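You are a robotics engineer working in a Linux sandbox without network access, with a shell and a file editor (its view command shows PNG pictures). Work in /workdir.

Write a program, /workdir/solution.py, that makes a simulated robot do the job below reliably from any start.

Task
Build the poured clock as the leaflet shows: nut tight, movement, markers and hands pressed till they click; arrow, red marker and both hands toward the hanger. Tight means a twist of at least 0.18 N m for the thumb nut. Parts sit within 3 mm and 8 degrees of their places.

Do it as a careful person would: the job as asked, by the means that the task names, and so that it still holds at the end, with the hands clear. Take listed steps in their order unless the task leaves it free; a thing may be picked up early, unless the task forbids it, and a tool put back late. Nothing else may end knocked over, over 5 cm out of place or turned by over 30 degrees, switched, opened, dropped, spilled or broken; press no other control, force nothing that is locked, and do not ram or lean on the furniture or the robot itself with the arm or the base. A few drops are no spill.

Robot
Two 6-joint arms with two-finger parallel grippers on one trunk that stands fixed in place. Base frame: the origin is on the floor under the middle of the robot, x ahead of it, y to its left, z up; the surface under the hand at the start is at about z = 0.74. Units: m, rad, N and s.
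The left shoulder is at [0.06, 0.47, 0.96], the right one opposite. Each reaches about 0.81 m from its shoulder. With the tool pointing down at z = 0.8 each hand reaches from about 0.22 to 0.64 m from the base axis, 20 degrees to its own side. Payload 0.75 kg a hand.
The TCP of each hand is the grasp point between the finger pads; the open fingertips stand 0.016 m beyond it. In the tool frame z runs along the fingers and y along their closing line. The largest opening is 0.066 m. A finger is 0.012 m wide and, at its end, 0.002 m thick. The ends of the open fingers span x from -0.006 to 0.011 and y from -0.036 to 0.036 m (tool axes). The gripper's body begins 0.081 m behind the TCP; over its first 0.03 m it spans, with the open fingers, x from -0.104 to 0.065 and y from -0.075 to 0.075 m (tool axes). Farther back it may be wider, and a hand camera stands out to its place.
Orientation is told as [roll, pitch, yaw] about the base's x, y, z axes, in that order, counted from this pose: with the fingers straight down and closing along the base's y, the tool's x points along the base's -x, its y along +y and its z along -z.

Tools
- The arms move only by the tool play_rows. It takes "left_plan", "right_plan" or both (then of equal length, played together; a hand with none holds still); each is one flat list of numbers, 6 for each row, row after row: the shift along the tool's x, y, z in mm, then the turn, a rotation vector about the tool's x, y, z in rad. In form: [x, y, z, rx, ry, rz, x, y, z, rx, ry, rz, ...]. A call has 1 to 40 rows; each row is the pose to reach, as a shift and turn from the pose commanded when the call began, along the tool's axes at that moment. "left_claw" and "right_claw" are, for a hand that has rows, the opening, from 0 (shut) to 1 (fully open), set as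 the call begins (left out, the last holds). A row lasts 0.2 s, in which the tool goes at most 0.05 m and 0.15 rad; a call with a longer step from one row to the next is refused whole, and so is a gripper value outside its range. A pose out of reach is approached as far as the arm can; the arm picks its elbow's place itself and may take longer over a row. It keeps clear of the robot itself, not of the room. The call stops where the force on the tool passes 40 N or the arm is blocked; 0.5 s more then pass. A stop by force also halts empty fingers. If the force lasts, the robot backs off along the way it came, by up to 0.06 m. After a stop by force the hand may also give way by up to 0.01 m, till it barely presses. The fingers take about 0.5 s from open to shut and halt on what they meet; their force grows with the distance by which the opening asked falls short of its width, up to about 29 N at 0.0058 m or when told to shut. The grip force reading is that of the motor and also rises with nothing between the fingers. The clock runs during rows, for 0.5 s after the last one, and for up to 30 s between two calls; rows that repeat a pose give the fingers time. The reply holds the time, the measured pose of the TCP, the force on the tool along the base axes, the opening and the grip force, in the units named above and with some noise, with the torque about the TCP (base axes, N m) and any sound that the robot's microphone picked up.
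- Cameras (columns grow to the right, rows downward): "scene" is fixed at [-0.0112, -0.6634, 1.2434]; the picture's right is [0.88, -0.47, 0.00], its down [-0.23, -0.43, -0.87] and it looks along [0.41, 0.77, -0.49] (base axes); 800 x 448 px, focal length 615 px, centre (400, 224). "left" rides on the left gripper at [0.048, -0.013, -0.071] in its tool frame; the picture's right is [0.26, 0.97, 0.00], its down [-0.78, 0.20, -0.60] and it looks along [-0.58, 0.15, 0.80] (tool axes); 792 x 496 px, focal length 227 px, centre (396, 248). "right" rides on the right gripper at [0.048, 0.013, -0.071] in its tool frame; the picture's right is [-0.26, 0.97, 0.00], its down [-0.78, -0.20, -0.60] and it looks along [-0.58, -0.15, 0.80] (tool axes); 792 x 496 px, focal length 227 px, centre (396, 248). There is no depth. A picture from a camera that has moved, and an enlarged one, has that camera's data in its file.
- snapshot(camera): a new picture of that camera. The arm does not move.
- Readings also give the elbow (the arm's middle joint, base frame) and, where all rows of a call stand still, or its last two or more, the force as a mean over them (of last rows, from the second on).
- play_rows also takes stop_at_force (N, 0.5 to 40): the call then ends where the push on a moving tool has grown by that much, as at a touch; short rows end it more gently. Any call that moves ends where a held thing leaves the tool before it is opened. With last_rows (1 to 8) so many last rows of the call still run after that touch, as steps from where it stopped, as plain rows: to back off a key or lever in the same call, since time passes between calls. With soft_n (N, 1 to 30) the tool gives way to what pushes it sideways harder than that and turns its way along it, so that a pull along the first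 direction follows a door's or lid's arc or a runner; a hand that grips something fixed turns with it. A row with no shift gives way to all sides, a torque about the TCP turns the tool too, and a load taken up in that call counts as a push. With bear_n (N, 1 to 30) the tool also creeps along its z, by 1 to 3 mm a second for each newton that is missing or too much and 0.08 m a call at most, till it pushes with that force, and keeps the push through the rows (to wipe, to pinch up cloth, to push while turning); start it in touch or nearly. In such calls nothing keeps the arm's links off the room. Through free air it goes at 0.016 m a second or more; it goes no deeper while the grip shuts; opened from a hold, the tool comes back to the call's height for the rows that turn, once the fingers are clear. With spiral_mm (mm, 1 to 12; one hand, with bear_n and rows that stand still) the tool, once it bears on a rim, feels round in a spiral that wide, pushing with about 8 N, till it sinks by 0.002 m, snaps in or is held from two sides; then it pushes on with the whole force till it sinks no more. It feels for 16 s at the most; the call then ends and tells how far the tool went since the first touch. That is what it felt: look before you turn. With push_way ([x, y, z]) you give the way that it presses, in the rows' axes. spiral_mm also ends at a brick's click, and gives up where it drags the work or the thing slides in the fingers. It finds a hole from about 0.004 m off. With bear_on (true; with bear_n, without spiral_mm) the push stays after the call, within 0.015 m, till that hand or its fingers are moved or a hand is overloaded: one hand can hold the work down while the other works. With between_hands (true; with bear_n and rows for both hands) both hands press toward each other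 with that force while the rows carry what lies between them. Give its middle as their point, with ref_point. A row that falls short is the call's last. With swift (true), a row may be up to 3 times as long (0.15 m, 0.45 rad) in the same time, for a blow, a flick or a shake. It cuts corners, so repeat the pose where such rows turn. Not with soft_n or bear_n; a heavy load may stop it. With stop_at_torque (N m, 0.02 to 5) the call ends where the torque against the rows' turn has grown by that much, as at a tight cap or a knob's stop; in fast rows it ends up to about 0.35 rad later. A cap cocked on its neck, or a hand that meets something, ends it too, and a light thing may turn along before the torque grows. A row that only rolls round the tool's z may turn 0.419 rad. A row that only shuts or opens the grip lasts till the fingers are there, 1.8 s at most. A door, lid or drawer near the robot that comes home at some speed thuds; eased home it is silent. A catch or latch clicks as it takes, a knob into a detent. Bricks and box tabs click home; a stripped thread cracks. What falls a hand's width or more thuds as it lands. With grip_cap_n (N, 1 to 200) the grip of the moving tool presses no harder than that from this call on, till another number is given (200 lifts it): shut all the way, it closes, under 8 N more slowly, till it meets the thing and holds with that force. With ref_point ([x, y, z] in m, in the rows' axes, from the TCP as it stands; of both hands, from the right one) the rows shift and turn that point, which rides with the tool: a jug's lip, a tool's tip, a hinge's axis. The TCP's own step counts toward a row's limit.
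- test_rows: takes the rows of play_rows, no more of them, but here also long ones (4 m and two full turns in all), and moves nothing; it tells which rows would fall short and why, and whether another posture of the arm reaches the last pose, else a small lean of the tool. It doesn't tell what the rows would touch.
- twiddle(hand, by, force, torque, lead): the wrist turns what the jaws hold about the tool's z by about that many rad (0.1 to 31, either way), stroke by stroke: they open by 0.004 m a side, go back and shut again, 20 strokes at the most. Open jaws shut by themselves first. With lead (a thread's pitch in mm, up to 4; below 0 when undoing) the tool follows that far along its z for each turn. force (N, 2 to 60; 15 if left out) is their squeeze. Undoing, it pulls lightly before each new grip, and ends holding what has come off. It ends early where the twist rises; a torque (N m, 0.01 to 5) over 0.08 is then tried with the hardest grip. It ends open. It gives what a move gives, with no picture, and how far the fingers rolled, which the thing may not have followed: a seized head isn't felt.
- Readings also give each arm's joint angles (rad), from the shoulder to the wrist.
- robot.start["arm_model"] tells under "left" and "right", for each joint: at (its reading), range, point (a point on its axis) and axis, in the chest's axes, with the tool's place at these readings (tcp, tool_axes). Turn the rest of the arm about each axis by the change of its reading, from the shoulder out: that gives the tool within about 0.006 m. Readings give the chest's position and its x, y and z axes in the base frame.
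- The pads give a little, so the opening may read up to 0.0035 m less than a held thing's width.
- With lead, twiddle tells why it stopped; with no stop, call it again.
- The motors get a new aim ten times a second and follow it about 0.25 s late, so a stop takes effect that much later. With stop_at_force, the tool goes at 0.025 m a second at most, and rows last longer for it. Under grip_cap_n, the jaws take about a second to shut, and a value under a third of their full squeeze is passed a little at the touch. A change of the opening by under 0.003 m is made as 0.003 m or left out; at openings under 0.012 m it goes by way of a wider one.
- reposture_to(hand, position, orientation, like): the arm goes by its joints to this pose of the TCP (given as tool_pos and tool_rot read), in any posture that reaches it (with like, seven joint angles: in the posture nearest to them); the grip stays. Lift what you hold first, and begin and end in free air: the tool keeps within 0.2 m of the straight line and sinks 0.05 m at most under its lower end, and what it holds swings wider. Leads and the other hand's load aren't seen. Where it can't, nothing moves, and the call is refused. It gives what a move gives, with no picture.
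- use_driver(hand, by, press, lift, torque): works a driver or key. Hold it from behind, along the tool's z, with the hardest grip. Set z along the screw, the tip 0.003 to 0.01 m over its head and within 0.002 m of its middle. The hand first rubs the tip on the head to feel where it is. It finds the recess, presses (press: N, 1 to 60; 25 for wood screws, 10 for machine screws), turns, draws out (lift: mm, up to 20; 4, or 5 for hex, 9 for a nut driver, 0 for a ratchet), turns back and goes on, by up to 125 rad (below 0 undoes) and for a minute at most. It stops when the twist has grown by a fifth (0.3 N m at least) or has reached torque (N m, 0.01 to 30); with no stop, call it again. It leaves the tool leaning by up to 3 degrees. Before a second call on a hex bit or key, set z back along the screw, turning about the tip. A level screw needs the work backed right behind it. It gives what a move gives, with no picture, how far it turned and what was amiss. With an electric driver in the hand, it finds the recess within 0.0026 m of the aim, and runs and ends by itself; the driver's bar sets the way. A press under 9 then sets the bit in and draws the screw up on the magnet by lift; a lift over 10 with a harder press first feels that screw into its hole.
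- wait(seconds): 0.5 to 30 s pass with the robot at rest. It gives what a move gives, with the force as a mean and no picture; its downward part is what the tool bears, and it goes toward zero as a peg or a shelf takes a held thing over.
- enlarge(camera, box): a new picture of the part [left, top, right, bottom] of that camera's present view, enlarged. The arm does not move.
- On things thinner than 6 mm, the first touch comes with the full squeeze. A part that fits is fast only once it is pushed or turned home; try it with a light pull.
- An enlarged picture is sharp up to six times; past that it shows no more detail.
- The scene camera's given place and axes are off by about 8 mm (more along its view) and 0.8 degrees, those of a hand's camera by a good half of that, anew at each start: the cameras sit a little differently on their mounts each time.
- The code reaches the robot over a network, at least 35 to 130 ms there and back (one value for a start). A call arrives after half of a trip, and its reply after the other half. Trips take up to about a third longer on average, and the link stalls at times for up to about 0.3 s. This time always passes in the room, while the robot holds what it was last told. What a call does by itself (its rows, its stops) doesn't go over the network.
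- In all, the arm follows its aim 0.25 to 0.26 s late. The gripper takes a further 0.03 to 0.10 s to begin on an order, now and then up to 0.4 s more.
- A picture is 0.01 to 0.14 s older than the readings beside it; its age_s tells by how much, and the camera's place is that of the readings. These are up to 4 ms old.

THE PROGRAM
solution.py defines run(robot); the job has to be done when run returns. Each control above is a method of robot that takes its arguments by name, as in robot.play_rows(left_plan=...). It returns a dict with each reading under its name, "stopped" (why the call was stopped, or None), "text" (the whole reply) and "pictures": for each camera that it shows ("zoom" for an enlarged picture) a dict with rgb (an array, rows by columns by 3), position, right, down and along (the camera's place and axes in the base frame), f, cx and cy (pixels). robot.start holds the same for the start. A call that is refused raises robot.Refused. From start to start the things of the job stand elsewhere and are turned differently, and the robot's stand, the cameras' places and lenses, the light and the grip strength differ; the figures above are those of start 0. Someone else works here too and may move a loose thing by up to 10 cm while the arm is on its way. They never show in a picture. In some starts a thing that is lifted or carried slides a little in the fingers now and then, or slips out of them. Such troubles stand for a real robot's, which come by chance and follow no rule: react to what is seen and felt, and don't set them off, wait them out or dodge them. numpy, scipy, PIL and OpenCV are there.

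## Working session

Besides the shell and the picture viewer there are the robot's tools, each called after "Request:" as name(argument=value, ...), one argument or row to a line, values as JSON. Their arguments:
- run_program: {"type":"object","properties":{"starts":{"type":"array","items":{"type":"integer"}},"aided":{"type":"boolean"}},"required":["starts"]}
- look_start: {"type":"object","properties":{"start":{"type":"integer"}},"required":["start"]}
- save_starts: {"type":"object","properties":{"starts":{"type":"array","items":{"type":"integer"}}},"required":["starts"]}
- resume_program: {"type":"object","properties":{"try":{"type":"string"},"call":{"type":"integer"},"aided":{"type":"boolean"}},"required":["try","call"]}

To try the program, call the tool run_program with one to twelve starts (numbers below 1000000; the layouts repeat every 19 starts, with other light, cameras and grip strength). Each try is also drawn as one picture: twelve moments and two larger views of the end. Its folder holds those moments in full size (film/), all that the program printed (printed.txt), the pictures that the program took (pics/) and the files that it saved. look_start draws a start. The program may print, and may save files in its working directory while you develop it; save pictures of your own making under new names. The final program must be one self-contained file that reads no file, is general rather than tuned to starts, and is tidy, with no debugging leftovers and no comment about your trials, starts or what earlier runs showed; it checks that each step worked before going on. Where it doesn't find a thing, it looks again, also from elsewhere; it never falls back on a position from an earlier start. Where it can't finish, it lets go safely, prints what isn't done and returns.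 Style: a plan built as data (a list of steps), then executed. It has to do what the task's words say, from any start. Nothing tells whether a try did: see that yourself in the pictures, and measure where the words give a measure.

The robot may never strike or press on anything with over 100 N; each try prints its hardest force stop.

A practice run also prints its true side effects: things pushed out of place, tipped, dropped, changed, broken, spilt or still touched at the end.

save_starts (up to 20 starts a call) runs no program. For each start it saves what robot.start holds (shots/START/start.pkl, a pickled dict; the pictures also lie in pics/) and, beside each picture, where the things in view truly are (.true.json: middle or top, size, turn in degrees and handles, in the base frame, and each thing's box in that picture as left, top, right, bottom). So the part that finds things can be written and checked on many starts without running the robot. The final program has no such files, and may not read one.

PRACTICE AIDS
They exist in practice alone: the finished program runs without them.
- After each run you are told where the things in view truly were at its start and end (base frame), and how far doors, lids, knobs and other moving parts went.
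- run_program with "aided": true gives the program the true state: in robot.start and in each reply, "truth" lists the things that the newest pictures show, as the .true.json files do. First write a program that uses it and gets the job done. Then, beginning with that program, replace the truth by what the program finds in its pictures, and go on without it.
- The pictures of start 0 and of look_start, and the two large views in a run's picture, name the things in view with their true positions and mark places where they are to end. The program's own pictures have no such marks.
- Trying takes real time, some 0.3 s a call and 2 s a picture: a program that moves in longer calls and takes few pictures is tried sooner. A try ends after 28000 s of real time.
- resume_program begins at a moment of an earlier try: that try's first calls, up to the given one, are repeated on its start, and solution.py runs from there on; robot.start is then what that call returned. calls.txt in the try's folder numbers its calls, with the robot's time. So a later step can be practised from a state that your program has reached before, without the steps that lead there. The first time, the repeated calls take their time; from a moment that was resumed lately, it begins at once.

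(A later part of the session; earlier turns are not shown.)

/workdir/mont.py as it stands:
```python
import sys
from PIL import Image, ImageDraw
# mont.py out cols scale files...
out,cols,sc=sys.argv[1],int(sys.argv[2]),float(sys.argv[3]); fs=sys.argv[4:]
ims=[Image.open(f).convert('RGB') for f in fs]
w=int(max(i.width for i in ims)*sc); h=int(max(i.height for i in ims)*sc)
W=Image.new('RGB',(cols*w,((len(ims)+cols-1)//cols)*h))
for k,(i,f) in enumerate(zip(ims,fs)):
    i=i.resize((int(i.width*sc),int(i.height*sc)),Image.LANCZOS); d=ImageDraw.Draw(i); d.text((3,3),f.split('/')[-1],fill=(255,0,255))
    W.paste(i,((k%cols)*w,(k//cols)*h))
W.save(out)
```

Request:
run_program(
  starts=[161,162,163,164,165,166,167,168,169,170,171,172],
)

```text
start 161: the program ran to its end; ended at 798 s after 604 calls; force stops 0; side effects: none; picture: runs/078_start161/film.png
truly, at the start (base frame, m): clock case middle [0.413, 0.138, 0.753], turned -113.0 degrees; poured dial middle [0.464, 0.422, 0.792], turned -83.0 degrees; rubber washer middle [0.447, -0.09, 0.754], turned 90.0 degrees; clock movement middle [0.307, 0.403, 0.771], turned -83.0 degrees; thumb nut middle [0.671, -0.161, 0.744], turned 158.0 degrees; twelve marker middle [0.292, -0.191, 0.75], turned 90.0 degrees; hour marker middle [0.342, -0.243, 0.75], turned 90.0 degrees; hour marker middle [0.292, -0.087, 0.75], turned 90.0 degrees; quarter marker middle [0.342, -0.139, 0.75], turned 90.0 degrees; hour marker middle [0.392, -0.191, 0.75], turned 90.0 degrees; hour marker middle [0.292, -0.243, 0.75], turned 90.0 degrees; quarter marker middle [0.392, -0.087, 0.75], turned 90.0 degrees; hour marker middle [0.292, -0.139, 0.75], turned 90.0 degrees; hour marker middle [0.342, -0.191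, 0.75], turned 90.0 degrees; quarter marker middle [0.392, -0.243, 0.75], turned 90.0 degrees; hour marker middle [0.342, -0.087, 0.75], turned 90.0 degrees
truly, at the end (base frame, m): clock case middle [0.347, 0.069, 0.753], turned -70.0 degrees; poured dial middle [0.325, 0.061, 0.77], turned -69.0 degrees; rubber washer middle [0.325, 0.061, 0.774], turned 79.0 degrees; clock movement middle [0.32, 0.06, 0.775], turned -70.0 degrees; thumb nut middle [0.325, 0.061, 0.78], turned -177.0 degrees; twelve marker middle [0.398, 0.088, 0.778], turned 54.0 degrees; hour marker middle [0.385, 0.011, 0.778], turned 42.0 degrees; hour marker middle [0.265, 0.11, 0.778], turned 69.0 degrees; quarter marker middle [0.252, 0.033, 0.778], turned 122.0 degrees; hour marker middle [0.276, 0.0, 0.778], turned 71.0 degrees; hour marker middle [0.312, -0.016, 0.778], turned 94.0 degrees; quarter marker middle [0.297, 0.134, 0.778], turned 70.0 degrees; hour marker middle [0.374, 0.121, 0.778], turned 150.0 degrees; hour marker middle [0.402, 0.048, 0.778], turned 51.0 degrees; quarter marker middle [0.353, -0.012, 0.778], turned 91.0 degrees; hour marker middle [0.338, 0.138, 0.778], turned 156.0 degrees
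set the case ready: the case is no longer where it was
The clock is built.

start 162: the program ran to its end; ended at 786 s after 612 calls; force stops 0; side effects: none; picture: runs/078_start162/film.png
truly, at the start (base frame, m): clock case middle [0.494, 0.025, 0.753], turned 16.0 degrees; poured dial middle [0.514, 0.312, 0.792], turned -85.0 degrees; rubber washer middle [0.497, -0.19, 0.754], turned 90.0 degrees; clock movement middle [0.356, 0.299, 0.771], turned -85.0 degrees; thumb nut middle [0.72, -0.243, 0.744], turned -125.0 degrees; twelve marker middle [0.342, -0.291, 0.75], turned 90.0 degrees; hour marker middle [0.392, -0.343, 0.75], turned 90.0 degrees; hour marker middle [0.342, -0.187, 0.75], turned 90.0 degrees; quarter marker middle [0.392, -0.239, 0.75], turned 90.0 degrees; hour marker middle [0.442, -0.291, 0.75], turned 90.0 degrees; hour marker middle [0.342, -0.343, 0.75], turned 90.0 degrees; quarter marker middle [0.442, -0.187, 0.75], turned 90.0 degrees; hour marker middle [0.342, -0.239, 0.75], turned 90.0 degrees; hour marker middle [0.392, -0.291, 0.75], turned 90.0 degrees; quarter marker middle [0.442, -0.343, 0.75], turned 90.0 degrees; hour marker middle [0.392, -0.187, 0.75], turned 90.0 degrees
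truly, at the end (base frame, m): clock case middle [0.344, -0.022, 0.753], turned -65.0 degrees; poured dial middle [0.323, -0.033, 0.77], turned -64.0 degrees; rubber washer middle [0.323, -0.032, 0.774], turned 87.0 degrees; clock movement middle [0.318, -0.034, 0.775], turned -65.0 degrees; thumb nut middle [0.323, -0.032, 0.78], turned 180.0 degrees; twelve marker middle [0.393, 0.001, 0.778], turned 42.0 degrees; hour marker middle [0.317, -0.111, 0.778], turned 90.0 degrees; hour marker middle [0.329, 0.045, 0.778], turned 61.0 degrees; quarter marker middle [0.253, -0.067, 0.778], turned 119.0 degrees; hour marker middle [0.279, -0.097, 0.778], turned 91.0 degrees; hour marker middle [0.388, -0.077, 0.778], turned 89.0 degrees; quarter marker middle [0.289, 0.038, 0.778], turned 90.0 degrees; hour marker middle [0.367, 0.032, 0.778], turned 52.0 degrees; hour marker middle [0.401, -0.039, 0.778], turned 92.0 degrees; quarter marker middle [0.357, -0.103, 0.778], turned 90.0 degrees; hour marker middle [0.259, 0.011, 0.778], turned 28.0 degrees
press on the white marker at 8: the white marker is no longer where it was
press on the white marker at 8: the white marker is no longer where it was
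The clock is built.

start 163: the program ran to its end; ended at 784 s after 623 calls; force stops 0; side effects: none; picture: runs/078_start163/film.png
truly, at the start (base frame, m): clock case middle [0.466, 0.063, 0.753], turned 82.0 degrees; poured dial middle [0.459, 0.442, 0.792], turned -81.0 degrees; rubber washer middle [0.452, -0.127, 0.754], turned 85.0 degrees; clock movement middle [0.303, 0.417, 0.771], turned -81.0 degrees; thumb nut middle [0.6, -0.14, 0.744], turned -91.0 degrees; twelve marker middle [0.288, -0.213, 0.75], turned 85.0 degrees; hour marker middle [0.333, -0.269, 0.75], turned 85.0 degrees; hour marker middle [0.298, -0.109, 0.75], turned 85.0 degrees; quarter marker middle [0.343, -0.166, 0.75], turned 85.0 degrees; hour marker middle [0.388, -0.222, 0.75], turned 85.0 degrees; hour marker middle [0.283, -0.265, 0.75], turned 85.0 degrees; quarter marker middle [0.397, -0.119, 0.75], turned 85.0 degrees; hour marker middle [0.293, -0.161, 0.75], turned 85.0 degrees; hour marker middle [0.338, -0.218, 0.75], turned 85.0 degrees; quarter marker middle [0.383, -0.274, 0.75], turned 85.0 degrees; hour marker middle [0.347, -0.114, 0.75], turned 85.0 degrees
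truly, at the end (base frame, m): clock case middle [0.352, 0.046, 0.753], turned -64.0 degrees; poured dial middle [0.33, 0.035, 0.769], turned -64.0 degrees; rubber washer middle [0.33, 0.035, 0.774], turned 61.0 degrees; clock movement middle [0.326, 0.034, 0.775], turned -64.0 degrees; thumb nut middle [0.33, 0.036, 0.78], turned -91.0 degrees; twelve marker middle [0.4, 0.07, 0.778], turned 34.0 degrees; hour marker middle [0.325, -0.042, 0.778], turned 83.0 degrees; hour marker middle [0.335, 0.113, 0.778], turned 146.0 degrees; quarter marker middle [0.26, 0.001, 0.778], turned 116.0 degrees; hour marker middle [0.287, -0.03, 0.778], turned 77.0 degrees; hour marker middle [0.395, -0.008, 0.778], turned 153.0 degrees; quarter marker middle [0.295, 0.105, 0.778], turned 77.0 degrees; hour marker middle [0.373, 0.1, 0.778], turned 33.0 degrees; hour marker middle [0.408, 0.03, 0.778], turned 42.0 degrees; quarter marker middle [0.365, -0.034, 0.778], turned 87.0 degrees; hour marker middle [0.265, 0.079, 0.778], turned 94.0 degrees
lay the dial on the case: stopped in row 9 (left hand): the held thing left the tool; the commanded pose is now the measured one
The clock is built.

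start 164: the program ran to its end; ended at 811 s after 620 calls; force stops 0; side effects: none; picture: runs/078_start164/film.png
truly, at the start (base frame, m): clock case middle [0.343, 0.195, 0.753], turned 71.0 degrees; poured dial middle [0.447, 0.474, 0.792], turned -100.0 degrees; rubber washer middle [0.439, -0.027, 0.754], turned 96.0 degrees; clock movement middle [0.291, 0.5, 0.771], turned -100.0 degrees; thumb nut middle [0.531, -0.196, 0.748], turned -109.0 degrees; twelve marker middle [0.296, -0.145, 0.75], turned 96.0 degrees; hour marker middle [0.351, -0.191, 0.75], turned 96.0 degrees; hour marker middle [0.284, -0.041, 0.75], turned 96.0 degrees; quarter marker middle [0.34, -0.087, 0.75], turned 96.0 degrees; hour marker middle [0.395, -0.134, 0.75], turned 96.0 degrees; hour marker middle [0.302, -0.196, 0.75], turned 96.0 degrees; quarter marker middle [0.384, -0.03, 0.75], turned 96.0 degrees; hour marker middle [0.29, -0.093, 0.75], turned 96.0 degrees; hour marker middle [0.345, -0.139, 0.75], turned 96.0 degrees; quarter marker middle [0.401, -0.185, 0.75], turned 96.0 degrees; hour marker middle [0.334, -0.036, 0.75], turned 96.0 degrees
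truly, at the end (base frame, m): clock case middle [0.349, 0.119, 0.753], turned -74.0 degrees; poured dial middle [0.327, 0.113, 0.769], turned -74.0 degrees; rubber washer middle [0.327, 0.113, 0.774], turned 74.0 degrees; clock movement middle [0.322, 0.111, 0.775], turned -74.0 degrees; thumb nut middle [0.326, 0.113, 0.78], turned -115.0 degrees; twelve marker middle [0.402, 0.134, 0.778], turned 165.0 degrees; hour marker middle [0.383, 0.059, 0.778], turned 46.0 degrees; hour marker middle [0.271, 0.167, 0.778], turned -176.0 degrees; quarter marker middle [0.252, 0.091, 0.778], turned 114.0 degrees; hour marker middle [0.273, 0.057, 0.778], turned 65.0 degrees; hour marker middle [0.308, 0.037, 0.778], turned -25.0 degrees; quarter marker middle [0.306, 0.188, 0.778], turned 166.0 degrees; hour marker middle [0.252, 0.132, 0.778], turned 53.0 degrees; hour marker middle [0.403, 0.094, 0.778], turned 53.0 degrees; quarter marker middle [0.349, 0.038, 0.778], turned 113.0 degrees; hour marker middle [0.346, 0.188, 0.778], turned 143.0 degrees
set the case ready: stopped in row 30 (left hand): the held thing left the tool; the commanded pose is now the measured one
press on the white marker at 2: the right arm does not reach that far
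The clock is built.

start 165: the program ran to its end; ended at 1621 s after 1052 calls; force stops 0; side effects: none; picture: runs/078_start165/film.png
truly, at the start (base frame, m): clock case middle [0.377, -0.021, 0.753], turned -107.0 degrees; poured dial middle [0.467, 0.319, 0.792], turned -84.0 degrees; rubber washer middle [0.436, -0.195, 0.754], turned 92.0 degrees; clock movement middle [0.309, 0.304, 0.771], turned -84.0 degrees; thumb nut middle [0.567, -0.21, 0.744], turned 38.0 degrees; twelve marker middle [0.286, -0.303, 0.75], turned 92.0 degrees; hour marker middle [0.338, -0.353, 0.75], turned 92.0 degrees; hour marker middle [0.281, -0.199, 0.75], turned 92.0 degrees; quarter marker middle [0.333, -0.249, 0.75], turned 92.0 degrees; hour marker middle [0.386, -0.298, 0.75], turned 92.0 degrees; hour marker middle [0.288, -0.355, 0.75], turned 92.0 degrees; quarter marker middle [0.381, -0.195, 0.75], turned 92.0 degrees; hour marker middle [0.283, -0.251, 0.75], turned 92.0 degrees; hour marker middle [0.336, -0.301, 0.75], turned 92.0 degrees; quarter marker middle [0.388, -0.35, 0.75], turned 92.0 degrees; hour marker middle [0.331, -0.197, 0.75], turned 92.0 degrees
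truly, at the end (base frame, m): clock case middle [0.355, -0.008, 0.753], turned -65.0 degrees; poured dial middle [0.334, -0.018, 0.769], turned -64.0 degrees; rubber washer middle [0.334, -0.018, 0.774], turned 98.0 degrees; clock movement middle [0.329, -0.02, 0.775], turned -64.0 degrees; thumb nut middle [0.334, -0.018, 0.78], turned 40.0 degrees; twelve marker middle [0.404, 0.015, 0.778], turned 31.0 degrees; hour marker middle [0.398, -0.063, 0.778], turned 93.0 degrees; hour marker middle [0.269, 0.026, 0.778], turned 91.0 degrees; quarter marker middle [0.263, -0.052, 0.778], turned 120.0 degrees; hour marker middle [0.289, -0.083, 0.778], turned 92.0 degrees; hour marker middle [0.327, -0.096, 0.778], turned 92.0 degrees; quarter marker middle [0.3, 0.052, 0.778], turned 95.0 degrees; hour marker middle [0.256, -0.012, 0.778], turned 94.0 degrees; hour marker middle [0.411, -0.024, 0.778], turned 44.0 degrees; quarter marker middle [0.367, -0.089, 0.778], turned 93.0 degrees; hour marker middle [0.34, 0.059, 0.778], turned 57.0 degrees
press on the minute hand: the minute hand is not in its place
press on the minute hand: no minute hand is to be found
press on the minute hand: no minute hand is to be found
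press on the minute hand: no minute hand is to be found
press on the minute hand: no minute hand is to be found
press on the minute hand: no minute hand is to be found
press on the minute hand: no minute hand is to be found
press on the minute hand: no minute hand is to be found
press on the minute hand: no minute hand is to be found
press on the minute hand: no minute hand is to be found
press on the minute hand: no minute hand is to be found
press on the minute hand: no minute hand is to be found
press on the minute hand: no minute hand is to be found
Not done: press on the minute hand

start 166: the program ran to its end; ended at 794 s after 590 calls; force stops 0; side effects: none; picture: runs/078_start166/film.png
truly, at the start (base frame, m): clock case middle [0.437, 0.128, 0.753], turned -14.0 degrees; poured dial middle [0.507, 0.392, 0.792], turned -101.0 degrees; rubber washer middle [0.499, -0.067, 0.754], turned 88.0 degrees; clock movement middle [0.352, 0.421, 0.771], turned -101.0 degrees; twelve marker middle [0.341, -0.162, 0.75], turned 88.0 degrees; hour marker middle [0.389, -0.216, 0.75], turned 88.0 degrees; hour marker middle [0.344, -0.058, 0.75], turned 88.0 degrees; quarter marker middle [0.392, -0.112, 0.75], turned 88.0 degrees; hour marker middle [0.441, -0.166, 0.75], turned 88.0 degrees; hour marker middle [0.339, -0.214, 0.75], turned 88.0 degrees; quarter marker middle [0.444, -0.062, 0.75], turned 88.0 degrees; hour marker middle [0.342, -0.11, 0.75], turned 88.0 degrees; hour marker middle [0.391, -0.164, 0.75], turned 88.0 degrees; quarter marker middle [0.439, -0.218, 0.75], turned 88.0 degrees; hour marker middle [0.394, -0.06, 0.75], turned 88.0 degrees; hour marker middle [0.442, -0.114, 0.75], turned 88.0 degrees
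truly, at the end (base frame, m): clock case middle [0.356, 0.1, 0.753], turned -61.0 degrees; poured dial middle [0.334, 0.089, 0.769], turned -62.0 degrees; rubber washer middle [0.334, 0.088, 0.774], turned -168.0 degrees; clock movement middle [0.331, 0.086, 0.775], turned -61.0 degrees; thumb nut middle [0.335, 0.088, 0.78], turned -39.0 degrees; twelve marker middle [0.403, 0.125, 0.778], turned 50.0 degrees; hour marker middle [0.332, 0.011, 0.778], turned 88.0 degrees; hour marker middle [0.337, 0.167, 0.778], turned 153.0 degrees; quarter marker middle [0.265, 0.052, 0.778], turned 122.0 degrees; hour marker middle [0.293, 0.022, 0.778], turned 70.0 degrees; hour marker middle [0.4, 0.047, 0.778], turned 45.0 degrees; quarter marker middle [0.298, 0.157, 0.778], turned 81.0 degrees; hour marker middle [0.376, 0.155, 0.778], turned 152.0 degrees; hour marker middle [0.412, 0.086, 0.778], turned 56.0 degrees; quarter marker middle [0.371, 0.02, 0.778], turned 90.0 degrees; hour marker middle [0.268, 0.13, 0.778], turned 89.0 degrees
The clock is built.

start 167: the program ran to its end; ended at 792 s after 648 calls; force stops 0; side effects: none; picture: runs/078_start167/film.png
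truly, at the start (base frame, m): clock case middle [0.399, 0.116, 0.753], turned 25.0 degrees; poured dial middle [0.459, 0.39, 0.792], turned -86.0 degrees; rubber washer middle [0.449, -0.083, 0.754], turned 91.0 degrees; clock movement middle [0.301, 0.379, 0.771], turned -86.0 degrees; thumb nut middle [0.505, -0.111, 0.748], turned -165.0 degrees; twelve marker middle [0.297, -0.188, 0.75], turned 91.0 degrees; hour marker middle [0.348, -0.238, 0.75], turned 91.0 degrees; hour marker middle [0.294, -0.084, 0.75], turned 91.0 degrees; quarter marker middle [0.345, -0.134, 0.75], turned 91.0 degrees; hour marker middle [0.397, -0.185, 0.75], turned 91.0 degrees; hour marker middle [0.298, -0.24, 0.75], turned 91.0 degrees; quarter marker middle [0.394, -0.081, 0.75], turned 91.0 degrees; hour marker middle [0.295, -0.136, 0.75], turned 91.0 degrees; hour marker middle [0.347, -0.186, 0.75], turned 91.0 degrees; quarter marker middle [0.398, -0.237, 0.75], turned 91.0 degrees; hour marker middle [0.344, -0.082, 0.75], turned 91.0 degrees
truly, at the end (base frame, m): clock case middle [0.348, 0.086, 0.753], turned -72.0 degrees; poured dial middle [0.326, 0.078, 0.769], turned -71.0 degrees; rubber washer middle [0.326, 0.079, 0.774], turned 73.0 degrees; clock movement middle [0.321, 0.077, 0.775], turned -72.0 degrees; thumb nut middle [0.325, 0.079, 0.78], turned 163.0 degrees; twelve marker middle [0.4, 0.104, 0.778], turned 54.0 degrees; hour marker middle [0.385, 0.027, 0.778], turned 151.0 degrees; hour marker middle [0.267, 0.129, 0.778], turned 61.0 degrees; quarter marker middle [0.252, 0.053, 0.778], turned 120.0 degrees; hour marker middle [0.275, 0.019, 0.778], turned 64.0 degrees; hour marker middle [0.311, 0.002, 0.778], turned 94.0 degrees; quarter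 marker middle [0.3, 0.152, 0.778], turned 172.0 degrees; hour marker middle [0.377, 0.137, 0.778], turned 153.0 degrees; hour marker middle [0.403, 0.064, 0.778], turned 52.0 degrees; quarter marker middle [0.352, 0.005, 0.778], turned 92.0 degrees; hour marker middle [0.341, 0.155, 0.778], turned 152.0 degrees
tighten the thumb nut: the fingers missed the nut
The clock is built.

start 168: the program ran to its end; ended at 761 s after 607 calls; force stops 0; side effects: none; picture: runs/078_start168/film.png
truly, at the start (base frame, m): clock case middle [0.393, 0.017, 0.753], turned -83.0 degrees; poured dial middle [0.466, 0.374, 0.792], turned -95.0 degrees; rubber washer middle [0.447, -0.14, 0.754], turned 90.0 degrees; clock movement middle [0.309, 0.389, 0.771], turned -95.0 degrees; thumb nut middle [0.575, -0.115, 0.744], turned 90.0 degrees; twelve marker middle [0.292, -0.241, 0.75], turned 90.0 degrees; hour marker middle [0.342, -0.293, 0.75], turned 90.0 degrees; hour marker middle [0.292, -0.137, 0.75], turned 90.0 degrees; quarter marker middle [0.342, -0.189, 0.75], turned 90.0 degrees; hour marker middle [0.392, -0.241, 0.75], turned 90.0 degrees; hour marker middle [0.292, -0.293, 0.75], turned 90.0 degrees; quarter marker middle [0.392, -0.137, 0.75], turned 90.0 degrees; hour marker middle [0.292, -0.189, 0.75], turned 90.0 degrees; hour marker middle [0.342, -0.241, 0.75], turned 90.0 degrees; quarter marker middle [0.392, -0.293, 0.75], turned 90.0 degrees; hour marker middle [0.342, -0.137, 0.75], turned 90.0 degrees
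truly, at the end (base frame, m): clock case middle [0.355, 0.035, 0.753], turned -58.0 degrees; poured dial middle [0.335, 0.022, 0.77], turned -57.0 degrees; rubber washer middle [0.335, 0.022, 0.774], turned 89.0 degrees; clock movement middle [0.331, 0.019, 0.775], turned -57.0 degrees; thumb nut middle [0.335, 0.022, 0.78], turned 115.0 degrees; twelve marker middle [0.401, 0.064, 0.778], turned 41.0 degrees; hour marker middle [0.405, -0.014, 0.778], turned 50.0 degrees; hour marker middle [0.266, 0.058, 0.778], turned 90.0 degrees; quarter marker middle [0.27, -0.02, 0.778], turned 89.0 degrees; hour marker middle [0.3, -0.047, 0.778], turned 79.0 degrees; hour marker middle [0.339, -0.056, 0.778], turned 91.0 degrees; quarter marker middle [0.293, 0.088, 0.778], turned 89.0 degrees; hour marker middle [0.371, 0.091, 0.778], turned 40.0 degrees; hour marker middle [0.413, 0.026, 0.778], turned 41.0 degrees; quarter marker middle [0.377, -0.044, 0.778], turned 88.0 degrees; hour marker middle [0.332, 0.1, 0.778], turned 49.0 degrees
lay the dial on the case: stopped in row 7 (left hand): the held thing left the tool; the commanded pose is now the measured one
The clock is built.

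start 169: the program ran to its end; ended at 745 s after 587 calls; force stops 0; side effects: none; picture: runs/078_start169/film.png
truly, at the start (base frame, m): clock case middle [0.451, 0.099, 0.753], turned -108.0 degrees; poured dial middle [0.473, 0.342, 0.792], turned -89.0 degrees; rubber washer middle [0.492, -0.127, 0.754], turned 88.0 degrees; clock movement middle [0.315, 0.339, 0.771], turned -89.0 degrees; thumb nut middle [0.644, -0.147, 0.744], turned -69.0 degrees; twelve marker middle [0.334, -0.224, 0.75], turned 88.0 degrees; hour marker middle [0.383, -0.277, 0.75], turned 88.0 degrees; hour marker middle [0.337, -0.12, 0.75], turned 88.0 degrees; quarter marker middle [0.385, -0.173, 0.75], turned 88.0 degrees; hour marker middle [0.434, -0.227, 0.75], turned 88.0 degrees; hour marker middle [0.333, -0.276, 0.75], turned 88.0 degrees; quarter marker middle [0.437, -0.123, 0.75], turned 88.0 degrees; hour marker middle [0.335, -0.172, 0.75], turned 88.0 degrees; hour marker middle [0.384, -0.225, 0.75], turned 88.0 degrees; quarter marker middle [0.433, -0.279, 0.75], turned 88.0 degrees; hour marker middle [0.387, -0.121, 0.75], turned 88.0 degrees
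truly, at the end (base frame, m): clock case middle [0.358, 0.042, 0.753], turned -65.0 degrees; poured dial middle [0.336, 0.032, 0.769], turned -66.0 degrees; rubber washer middle [0.336, 0.032, 0.774], turned 144.0 degrees; clock movement middle [0.332, 0.03, 0.775], turned -65.0 degrees; thumb nut middle [0.336, 0.032, 0.78], turned -81.0 degrees; twelve marker middle [0.407, 0.064, 0.778], turned 48.0 degrees; hour marker middle [0.329, -0.046, 0.778], turned 89.0 degrees; hour marker middle [0.344, 0.11, 0.778], turned 43.0 degrees; quarter marker middle [0.265, 0.0, 0.778], turned 128.0 degrees; hour marker middle [0.291, -0.031, 0.778], turned 68.0 degrees; hour marker middle [0.4, -0.013, 0.778], turned 30.0 degrees; quarter marker middle [0.304, 0.103, 0.778], turned 93.0 degrees; hour marker middle [0.382, 0.095, 0.778], turned 51.0 degrees; hour marker middle [0.414, 0.024, 0.778], turned 49.0 degrees; quarter marker middle [0.368, -0.039, 0.778], turned 86.0 degrees; hour marker middle [0.273, 0.077, 0.778], turned 107.0 degrees
The clock is built.

start 170: the program ran to its end; ended at 799 s after 605 calls; force stops 0; side effects: none; picture: runs/078_start170/film.png
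truly, at the start (base frame, m): clock case middle [0.418, 0.173, 0.753], turned 59.0 degrees; poured dial middle [0.513, 0.481, 0.792], turned -80.0 degrees; rubber washer middle [0.489, -0.087, 0.754], turned 90.0 degrees; clock movement middle [0.357, 0.455, 0.771], turned -80.0 degrees; thumb nut middle [0.547, -0.071, 0.748], turned 75.0 degrees; twelve marker middle [0.334, -0.188, 0.75], turned 90.0 degrees; hour marker middle [0.384, -0.24, 0.75], turned 90.0 degrees; hour marker middle [0.334, -0.084, 0.75], turned 90.0 degrees; quarter marker middle [0.384, -0.136, 0.75], turned 90.0 degrees; hour marker middle [0.434, -0.188, 0.75], turned 90.0 degrees; hour marker middle [0.334, -0.24, 0.75], turned 90.0 degrees; quarter marker middle [0.434, -0.084, 0.75], turned 90.0 degrees; hour marker middle [0.334, -0.136, 0.75], turned 90.0 degrees; hour marker middle [0.384, -0.188, 0.75], turned 90.0 degrees; quarter marker middle [0.434, -0.24, 0.75], turned 90.0 degrees; hour marker middle [0.384, -0.084, 0.75], turned 90.0 degrees
truly, at the end (base frame, m): clock case middle [0.347, 0.07, 0.753], turned -69.0 degrees; poured dial middle [0.325, 0.062, 0.769], turned -69.0 degrees; rubber washer middle [0.325, 0.062, 0.774], turned 109.0 degrees; clock movement middle [0.32, 0.06, 0.775], turned -68.0 degrees; thumb nut middle [0.325, 0.062, 0.78], turned 71.0 degrees; twelve marker middle [0.398, 0.09, 0.778], turned 52.0 degrees; hour marker middle [0.313, -0.015, 0.778], turned 91.0 degrees; hour marker middle [0.337, 0.139, 0.778], turned 142.0 degrees; quarter marker middle [0.252, 0.034, 0.778], turned 123.0 degrees; hour marker middle [0.276, 0.001, 0.778], turned 68.0 degrees; hour marker middle [0.386, 0.013, 0.778], turned 151.0 degrees; quarter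 marker middle [0.297, 0.135, 0.778], turned 83.0 degrees; hour marker middle [0.374, 0.123, 0.778], turned 144.0 degrees; hour marker middle [0.402, 0.05, 0.778], turned 61.0 degrees; quarter marker middle [0.353, -0.011, 0.778], turned 92.0 degrees; hour marker middle [0.264, 0.111, 0.778], turned 100.0 degrees
The clock is built.

start 171: the program ran to its end; ended at 726 s after 591 calls; force stops 0; side effects: none; picture: runs/078_start171/film.png
truly, at the start (base frame, m): clock case middle [0.391, 0.11, 0.753], turned -78.0 degrees; poured dial middle [0.447, 0.381, 0.792], turned -81.0 degrees; rubber washer middle [0.442, -0.126, 0.754], turned 89.0 degrees; clock movement middle [0.291, 0.356, 0.771], turned -81.0 degrees; thumb nut middle [0.496, -0.149, 0.748], turned -31.0 degrees; twelve marker middle [0.285, -0.224, 0.75], turned 89.0 degrees; hour marker middle [0.334, -0.277, 0.75], turned 89.0 degrees; hour marker middle [0.287, -0.12, 0.75], turned 89.0 degrees; quarter marker middle [0.336, -0.173, 0.75], turned 89.0 degrees; hour marker middle [0.385, -0.226, 0.75], turned 89.0 degrees; hour marker middle [0.284, -0.276, 0.75], turned 89.0 degrees; quarter marker middle [0.387, -0.122, 0.75], turned 89.0 degrees; hour marker middle [0.286, -0.172, 0.75], turned 89.0 degrees; hour marker middle [0.335, -0.225, 0.75], turned 89.0 degrees; quarter marker middle [0.384, -0.278, 0.75], turned 89.0 degrees; hour marker middle [0.337, -0.121, 0.75], turned 89.0 degrees
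truly, at the end (base frame, m): clock case middle [0.359, 0.033, 0.753], turned -72.0 degrees; poured dial middle [0.337, 0.026, 0.769], turned -72.0 degrees; rubber washer middle [0.336, 0.026, 0.774], turned 88.0 degrees; clock movement middle [0.332, 0.024, 0.775], turned -72.0 degrees; thumb nut middle [0.337, 0.026, 0.78], turned -46.0 degrees; twelve marker middle [0.411, 0.05, 0.778], turned 38.0 degrees; hour marker middle [0.395, -0.026, 0.778], turned 90.0 degrees; hour marker middle [0.279, 0.078, 0.778], turned 69.0 degrees; quarter marker middle [0.263, 0.001, 0.778], turned 109.0 degrees; hour marker middle [0.285, -0.033, 0.778], turned 69.0 degrees; hour marker middle [0.321, -0.051, 0.778], turned 80.0 degrees; quarter marker middle [0.313, 0.1, 0.778], turned 53.0 degrees; hour marker middle [0.261, 0.042, 0.778], turned 88.0 degrees; hour marker middle [0.413, 0.01, 0.778], turned 38.0 degrees; quarter marker middle [0.361, -0.048, 0.778], turned 89.0 degrees; hour marker middle [0.353, 0.102, 0.778], turned 50.0 degrees
The clock is built.

start 172: the program ran to its end; ended at 705 s after 574 calls; force stops 0; side effects: none; picture: runs/078_start172/film.png
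truly, at the start (base frame, m): clock case middle [0.443, 0.038, 0.753], turned 33.0 degrees; poured dial middle [0.488, 0.299, 0.792], turned -89.0 degrees; rubber washer middle [0.494, -0.189, 0.754], turned 89.0 degrees; clock movement middle [0.33, 0.295, 0.771], turned -89.0 degrees; thumb nut middle [0.727, -0.268, 0.744], turned -110.0 degrees; twelve marker middle [0.337, -0.287, 0.75], turned 89.0 degrees; hour marker middle [0.386, -0.34, 0.75], turned 89.0 degrees; hour marker middle [0.339, -0.183, 0.75], turned 89.0 degrees; quarter marker middle [0.388, -0.236, 0.75], turned 89.0 degrees; hour marker middle [0.437, -0.289, 0.75], turned 89.0 degrees; hour marker middle [0.336, -0.339, 0.75], turned 89.0 degrees; quarter marker middle [0.439, -0.185, 0.75], turned 89.0 degrees; hour marker middle [0.338, -0.235, 0.75], turned 89.0 degrees; hour marker middle [0.387, -0.288, 0.75], turned 89.0 degrees; quarter marker middle [0.436, -0.341, 0.75], turned 89.0 degrees; hour marker middle [0.389, -0.184, 0.75], turned 89.0 degrees
truly, at the end (base frame, m): clock case middle [0.34, -0.003, 0.753], turned -64.0 degrees; poured dial middle [0.32, -0.014, 0.77], turned -64.0 degrees; rubber washer middle [0.319, -0.014, 0.774], turned 102.0 degrees; clock movement middle [0.315, -0.015, 0.775], turned -64.0 degrees; thumb nut middle [0.319, -0.013, 0.781], turned -106.0 degrees; twelve marker middle [0.39, 0.02, 0.778], turned 51.0 degrees; hour marker middle [0.314, -0.092, 0.778], turned 90.0 degrees; hour marker middle [0.326, 0.064, 0.778], turned 59.0 degrees; quarter marker middle [0.249, -0.048, 0.778], turned 138.0 degrees; hour marker middle [0.276, -0.078, 0.778], turned 94.0 degrees; hour marker middle [0.384, -0.058, 0.778], turned 87.0 degrees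; quarter marker middle [0.286, 0.056, 0.778], turned 96.0 degrees; hour marker middle [0.364, 0.05, 0.778], turned 49.0 degrees; hour marker middle [0.397, -0.02, 0.778], turned 89.0 degrees; quarter marker middle [0.353, -0.084, 0.778], turned 89.0 degrees; hour marker middle [0.255, 0.03, 0.778], turned 98.0 degrees
lay the dial on the case: stopped in row 2 (left hand): the held thing left the tool; the commanded pose is now the measured one
The clock is built.
```

```bash
cd /workdir && python3 mont.py pics/m78.png 4 0.45 $(for d in runs/078_start*; do ls $d/pics/*.png | sort -V | tail -1; done); ls runs/078_start165 runs/078_start165/pics | tail -n +1 | wc -l; grep -n "" runs/078_start165/calls.txt | sed -n 560,640p | cut -c1-220
```

```text
549
560:560 673.4 s play_rows
561:561 674.7 s play_rows
562:562 674.8 s enlarge
563:563 675.7 s play_rows
564:564 676.7 s play_rows
565:565 677.6 s play_rows
566:566 678.6 s play_rows
567:567 678.6 s enlarge
568:568 679.7 s play_rows
569:569 680.4 s play_rows
570:570 681.2 s play_rows
571:571 682.1 s play_rows
572:572 683.1 s play_rows
573:573 684.1 s play_rows
574:574 684.1 s enlarge
575:575 685.0 s play_rows
576:576 685.8 s play_rows
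577:577 686.6 s play_rows
578:578 687.3 s play_rows
579:579 688.1 s play_rows
580:580 689.1 s play_rows
581:581 690.0 s play_rows
582:582 690.1 s enlarge
583:583 691.0 s play_rows
584:584 692.0 s play_rows
585:585 692.9 s play_rows
586:586 693.9 s play_rows
587:587 693.9 s enlarge
588:588 694.8 s play_rows
589:589 695.8 s play_rows
590:590 696.9 s play_rows
591:591 697.9 s play_rows
592:592 698.0 s enlarge
593:593 698.9 s play_rows
594:594 699.8 s play_rows
595:595 700.8 s play_rows
596:596 701.8 s play_rows
597:597 701.9 s enlarge
598:598 702.8 s play_rows
599:599 703.7 s play_rows
600:600 704.4 s play_rows
601:601 705.4 s play_rows
602:602 706.4 s play_rows
603:603 707.3 s play_rows
604:604 707.4 s enlarge
605:605 708.3 s play_rows
606:606 709.0 s play_rows
607:607 709.8 s play_rows
608:608 710.6 s play_rows
609:609 711.4 s play_rows
610:610 712.1 s play_rows
611:611 712.9 s play_rows
612:612 713.9 s play_rows
613:613 714.6 s play_rows
614:614 715.6 s play_rows
615:615 716.5 s play_rows
616:616 717.6 s play_rows
617:617 717.6 s enlarge
618:618 719.1 s play_rows
619:619 719.9 s play_rows
620:620 720.6 s play_rows
621:621 721.6 s play_rows
622:622 723.3 s play_rows
623:623 724.3 s play_rows
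624:624 727.4 s play_rows
625:625 727.5 s enlarge
626:626 728.5 s play_rows
627:627 729.3 s play_rows
628:628 730.0 s play_rows
629:629 731.0 s play_rows
630:630 733.9 s play_rows
631:631 734.0 s enlarge
632:632 734.9 s play_rows
633:633 735.6 s play_rows
634:634 736.4 s play_rows
635:635 737.2 s play_rows
636:636 738.1 s play_rows
637:637 739.1 s play_rows
638:638 740.1 s play_rows
639:639 740.1 s enlarge
640:640 741.0 s play_rows
```

View /workdir/runs/078_start165/film.png

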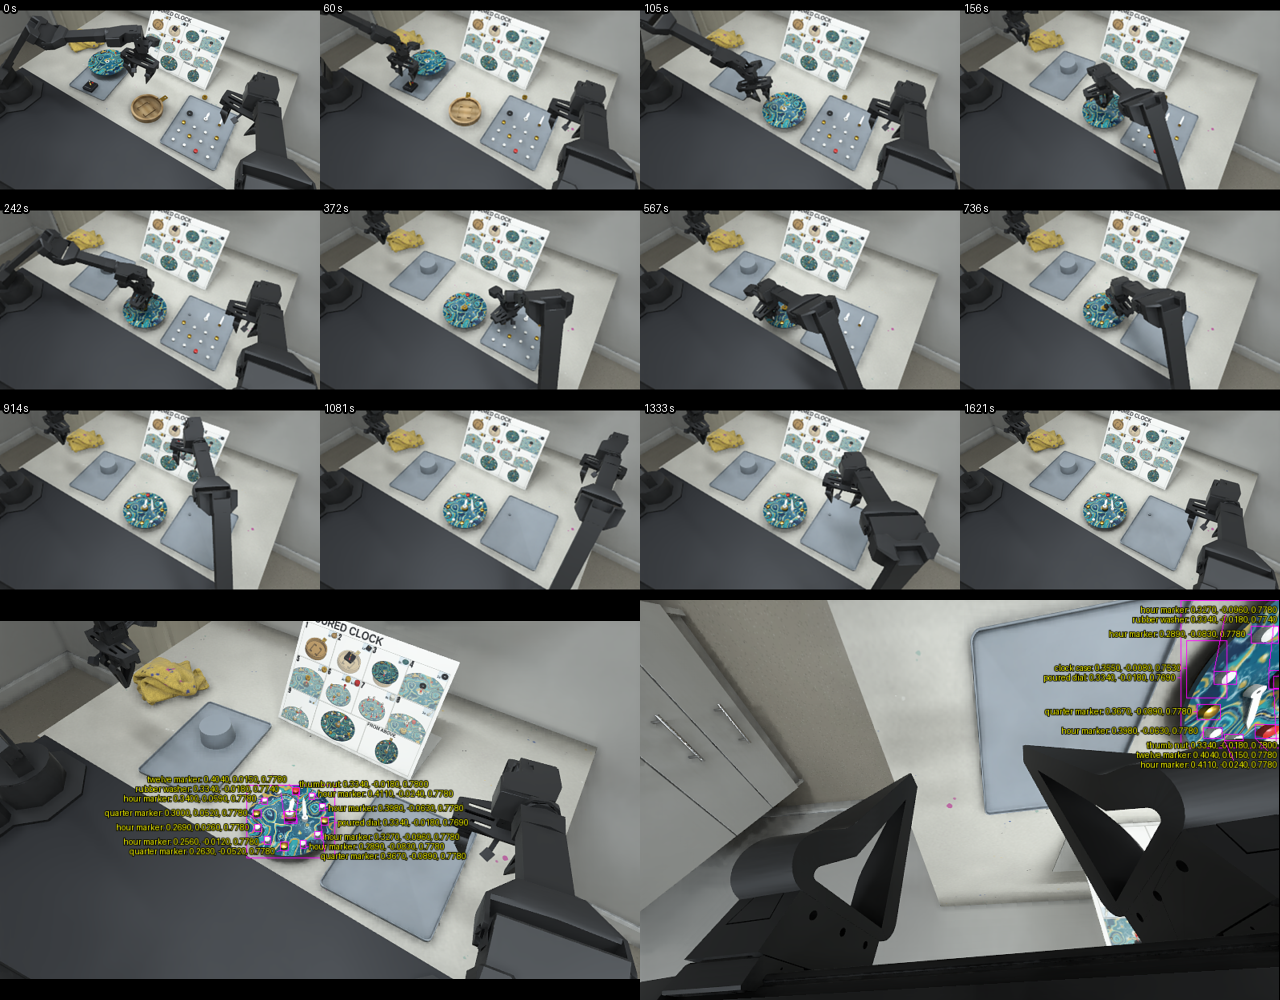

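View /workdir/pics/m78.png

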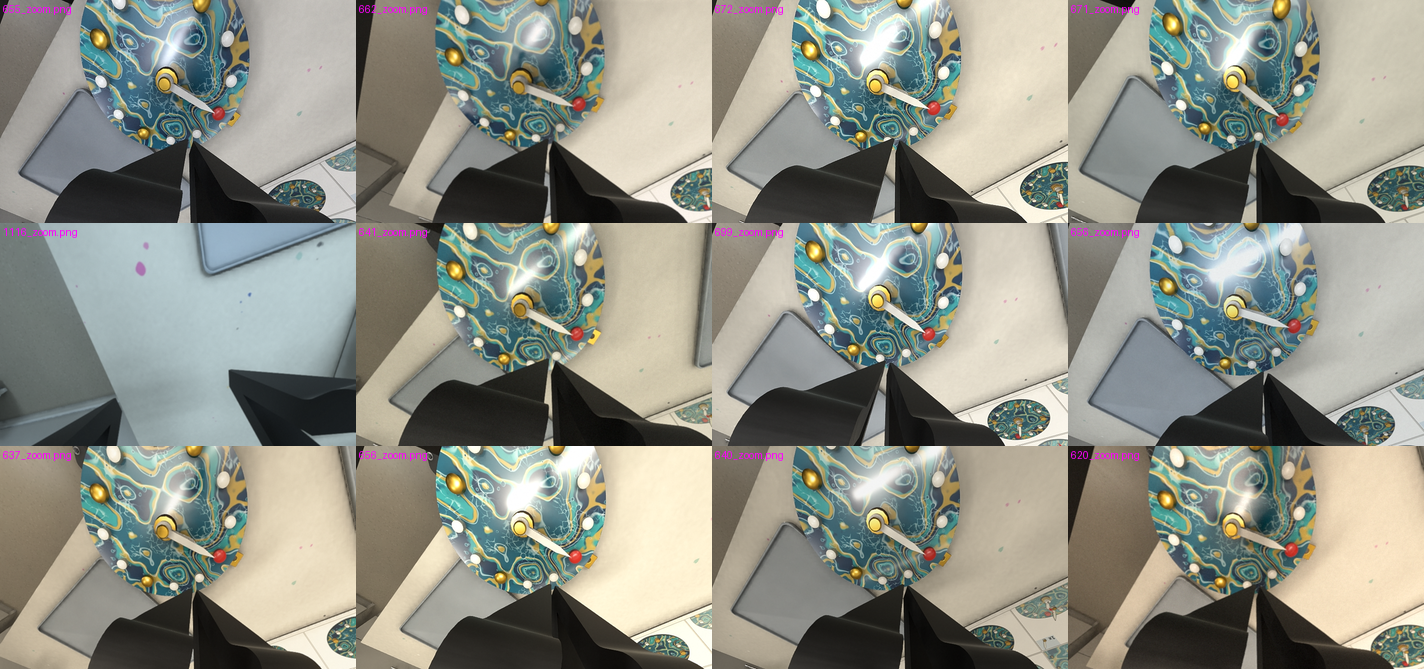

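```bash
cd /workdir && ls runs/078_start165/pics/*.png | sort -V | sed -n 120,160p; cat runs/078_start165/printed.txt | head -5; grep -n "" runs/078_start165/calls.txt | sed -n 640,720p | cut -d: -f2 | tr '\n' ';'
```

```text
runs/078_start165/pics/774_zoom.png
runs/078_start165/pics/776_zoom.png
runs/078_start165/pics/778_zoom.png
runs/078_start165/pics/780_zoom.png
runs/078_start165/pics/782_zoom.png
runs/078_start165/pics/785_zoom.png
runs/078_start165/pics/787_zoom.png
runs/078_start165/pics/789_zoom.png
runs/078_start165/pics/792_zoom.png
runs/078_start165/pics/795_zoom.png
runs/078_start165/pics/797_zoom.png
runs/078_start165/pics/799_zoom.png
runs/078_start165/pics/801_zoom.png
runs/078_start165/pics/803_zoom.png
runs/078_start165/pics/807_zoom.png
runs/078_start165/pics/810_zoom.png
runs/078_start165/pics/812_zoom.png
runs/078_start165/pics/814_zoom.png
runs/078_start165/pics/816_zoom.png
runs/078_start165/pics/819_zoom.png
runs/078_start165/pics/821_zoom.png
runs/078_start165/pics/824_zoom.png
runs/078_start165/pics/828_zoom.png
runs/078_start165/pics/830_zoom.png
runs/078_start165/pics/833_zoom.png
runs/078_start165/pics/835_zoom.png
runs/078_start165/pics/837_zoom.png
runs/078_start165/pics/840_zoom.png
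runs/078_start165/pics/842_zoom.png
runs/078_start165/pics/844_zoom.png
runs/078_start165/pics/846_zoom.png
runs/078_start165/pics/848_zoom.png
runs/078_start165/pics/850_zoom.png
runs/078_start165/pics/852_zoom.png
runs/078_start165/pics/855_zoom.png
runs/078_start165/pics/859_zoom.png
runs/078_start165/pics/861_zoom.png
runs/078_start165/pics/863_zoom.png
runs/078_start165/pics/865_zoom.png
runs/078_start165/pics/867_zoom.png
runs/078_start165/pics/869_zoom.png
press on the minute hand: the minute hand is not in its place
press on the minute hand: no minute hand is to be found
press on the minute hand: no minute hand is to be found
press on the minute hand: no minute hand is to be found
press on the minute hand: no minute hand is to be found
640 741.0 s play_rows;641 741.8 s play_rows;642 742.5 s play_rows;643 743.5 s play_rows;644 744.5 s play_rows;645 745.5 s play_rows;646 745.5 s enlarge;647 746.4 s play_rows;648 747.2 s play_rows;649 748.1 s play_rows;650 748.9 s play_rows;651 749.8 s play_rows;652 750.8 s play_rows;653 752.0 s play_rows;654 752.1 s enlarge;655 753.4 s play_rows;656 754.2 s play_rows;657 755.2 s play_rows;658 757.0 s play_rows;659 758.0 s play_rows;660 760.4 s play_rows;661 760.5 s enlarge;662 761.3 s play_rows;663 762.2 s play_rows;664 763.0 s play_rows;665 763.8 s play_rows;666 764.5 s play_rows;667 765.3 s play_rows;668 766.1 s play_rows;669 766.9 s play_rows;670 767.9 s play_rows;671 770.7 s play_rows;672 770.7 s enlarge;673 771.8 s play_rows;674 772.7 s play_rows;675 773.5 s play_rows;676 774.4 s play_rows;677 776.2 s play_rows;678 777.1 s play_rows;679 778.1 s play_rows;680 781.3 s play_rows;681 784.4 s play_rows;682 784.4 s enlarge;683 787.9 s play_rows;684 790.2 s play_rows;685 790.3 s enlarge;686 791.3 s play_rows;687 792.1 s play_rows;688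 792.8 s play_rows;689 793.6 s play_rows;690 794.6 s play_rows;691 797.8 s play_rows;692 797.8 s enlarge;693 798.9 s play_rows;694 799.6 s play_rows;695 800.5 s play_rows;696 801.4 s play_rows;697 802.1 s play_rows;698 803.1 s play_rows;699 804.1 s play_rows;700 805.9 s play_rows;701 807.7 s play_rows;702 808.6 s play_rows;703 809.6 s play_rows;704 811.1 s play_rows;705 811.1 s enlarge;706 812.4 s play_rows;707 813.3 s play_rows;708 816.3 s play_rows;709 819.5 s play_rows;710 819.5 s enlarge;711 823.0 s play_rows;712 826.0 s play_rows;713 826.0 s enlarge;714 828.1 s play_rows;715 828.1 s enlarge;716 836.4 s play_rows;717 836.4 s enlarge;718 840.4 s play_rows;719 840.4 s enlarge;720 843.9 s play_rows;
```

```bash
cd /workdir && ls runs/078_start165/pics/*.png | sort -V | sed 's/.*\///' | tr '\n' ' ' | cut -c1-2400; echo; python3 mont.py pics/m165.png 4 0.45 $(ls runs/078_start165/pics/*.png | sort -V | awk -F/ '{n=$NF+0; if (n>=690 && n<=775) print}' | head -24)
```

```text
000_left.png 000_right.png 000_scene.png 006_left.png 008_zoom.png 010_left.png 013_left.png 016_left.png 018_zoom.png 021_left.png 023_zoom.png 025_left.png 028_zoom.png 030_left.png 041_zoom.png 043_left.png 045_zoom.png 048_zoom.png 050_zoom.png 061_left.png 071_zoom.png 073_left.png 075_left.png 081_left.png 084_left.png 089_left.png 092_left.png 094_left.png 096_left.png 101_zoom.png 105_zoom.png 107_right.png 110_right.png 112_right.png 116_zoom.png 121_zoom.png 124_zoom.png 133_zoom.png 143_zoom.png 145_zoom.png 147_zoom.png 150_zoom.png 157_zoom.png 170_zoom.png 174_zoom.png 183_zoom.png 194_zoom.png 204_zoom.png 213_zoom.png 226_zoom.png 235_zoom.png 246_zoom.png 273_zoom.png 281_zoom.png 294_zoom.png 304_zoom.png 311_zoom.png 320_zoom.png 329_zoom.png 336_zoom.png 347_zoom.png 355_zoom.png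 361_zoom.png 372_zoom.png 380_zoom.png 386_zoom.png 399_zoom.png 407_zoom.png 414_zoom.png 422_zoom.png 434_zoom.png 441_zoom.png 451_zoom.png 458_zoom.png 464_zoom.png 471_zoom.png 480_zoom.png 488_zoom.png 494_zoom.png 502_zoom.png 512_zoom.png 519_zoom.png 526_zoom.png 535_zoom.png 543_zoom.png 549_zoom.png 554_zoom.png 565_zoom.png 572_zoom.png 577_zoom.png 584_zoom.png 591_zoom.png 598_zoom.png 605_zoom.png 611_zoom.png 616_zoom.png 623_zoom.png 631_zoom.png 636_zoom.png 641_zoom.png 647_zoom.png 654_zoom.png 667_zoom.png 675_zoom.png 681_zoom.png 690_zoom.png 697_zoom.png 705_zoom.png 712_zoom.png 723_zoom.png 734_zoom.png 737_zoom.png 744_zoom.png 757_zoom.png 763_zoom.png 766_zoom.png 768_zoom.png 770_zoom.png 772_zoom.png 774_zoom.png 776_zoom.png 778_zoom.png 780_zoom.png 782_zoom.png 785_zoom.png 787_zoom.png 789_zoom.png 792_zoom.png 795_zoom.png 797_zoom.png 799_zoom.png 801_zoom.png 803_zoom.png 807_zoom.png 810_zoom.png 812_zoom.png 814_zoom.png 816_zoom.png 819_zoom.png 821_zoom.png 824_zoom.png 828_zoom.png 830_zoom.png 833_zoom.png 835_zoom.png 837_zoom.png 840_zoom.png 842_zoom.png 844_zoom.png 846_zoom.png 848_zoom.png 850_zoom.png 852_zoom.png 855_zoom.png 859_zoom.png 861_zoom.png 863_zoom.png 865_zoom.png 867_zoom.png 869_zoom.png 871_zoom.png 873_zoom.png 875_zoom.png 877_zoom.png 879_zoom.png 882_zoom.png 885_zoom.png 888_zoom.png 890_zoom.png 892_zoom.png 894_zoom.png 896_zoom.png 898_zoom.png 900_zoom.png 902_zoom.png 904_zoom.png 906_zoom.png 909_zoom.png 911_zoom.png 914_zoom.png 918_zoom.png 920_zoom.png 922_zoom.png 924_zoom.png 926
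```

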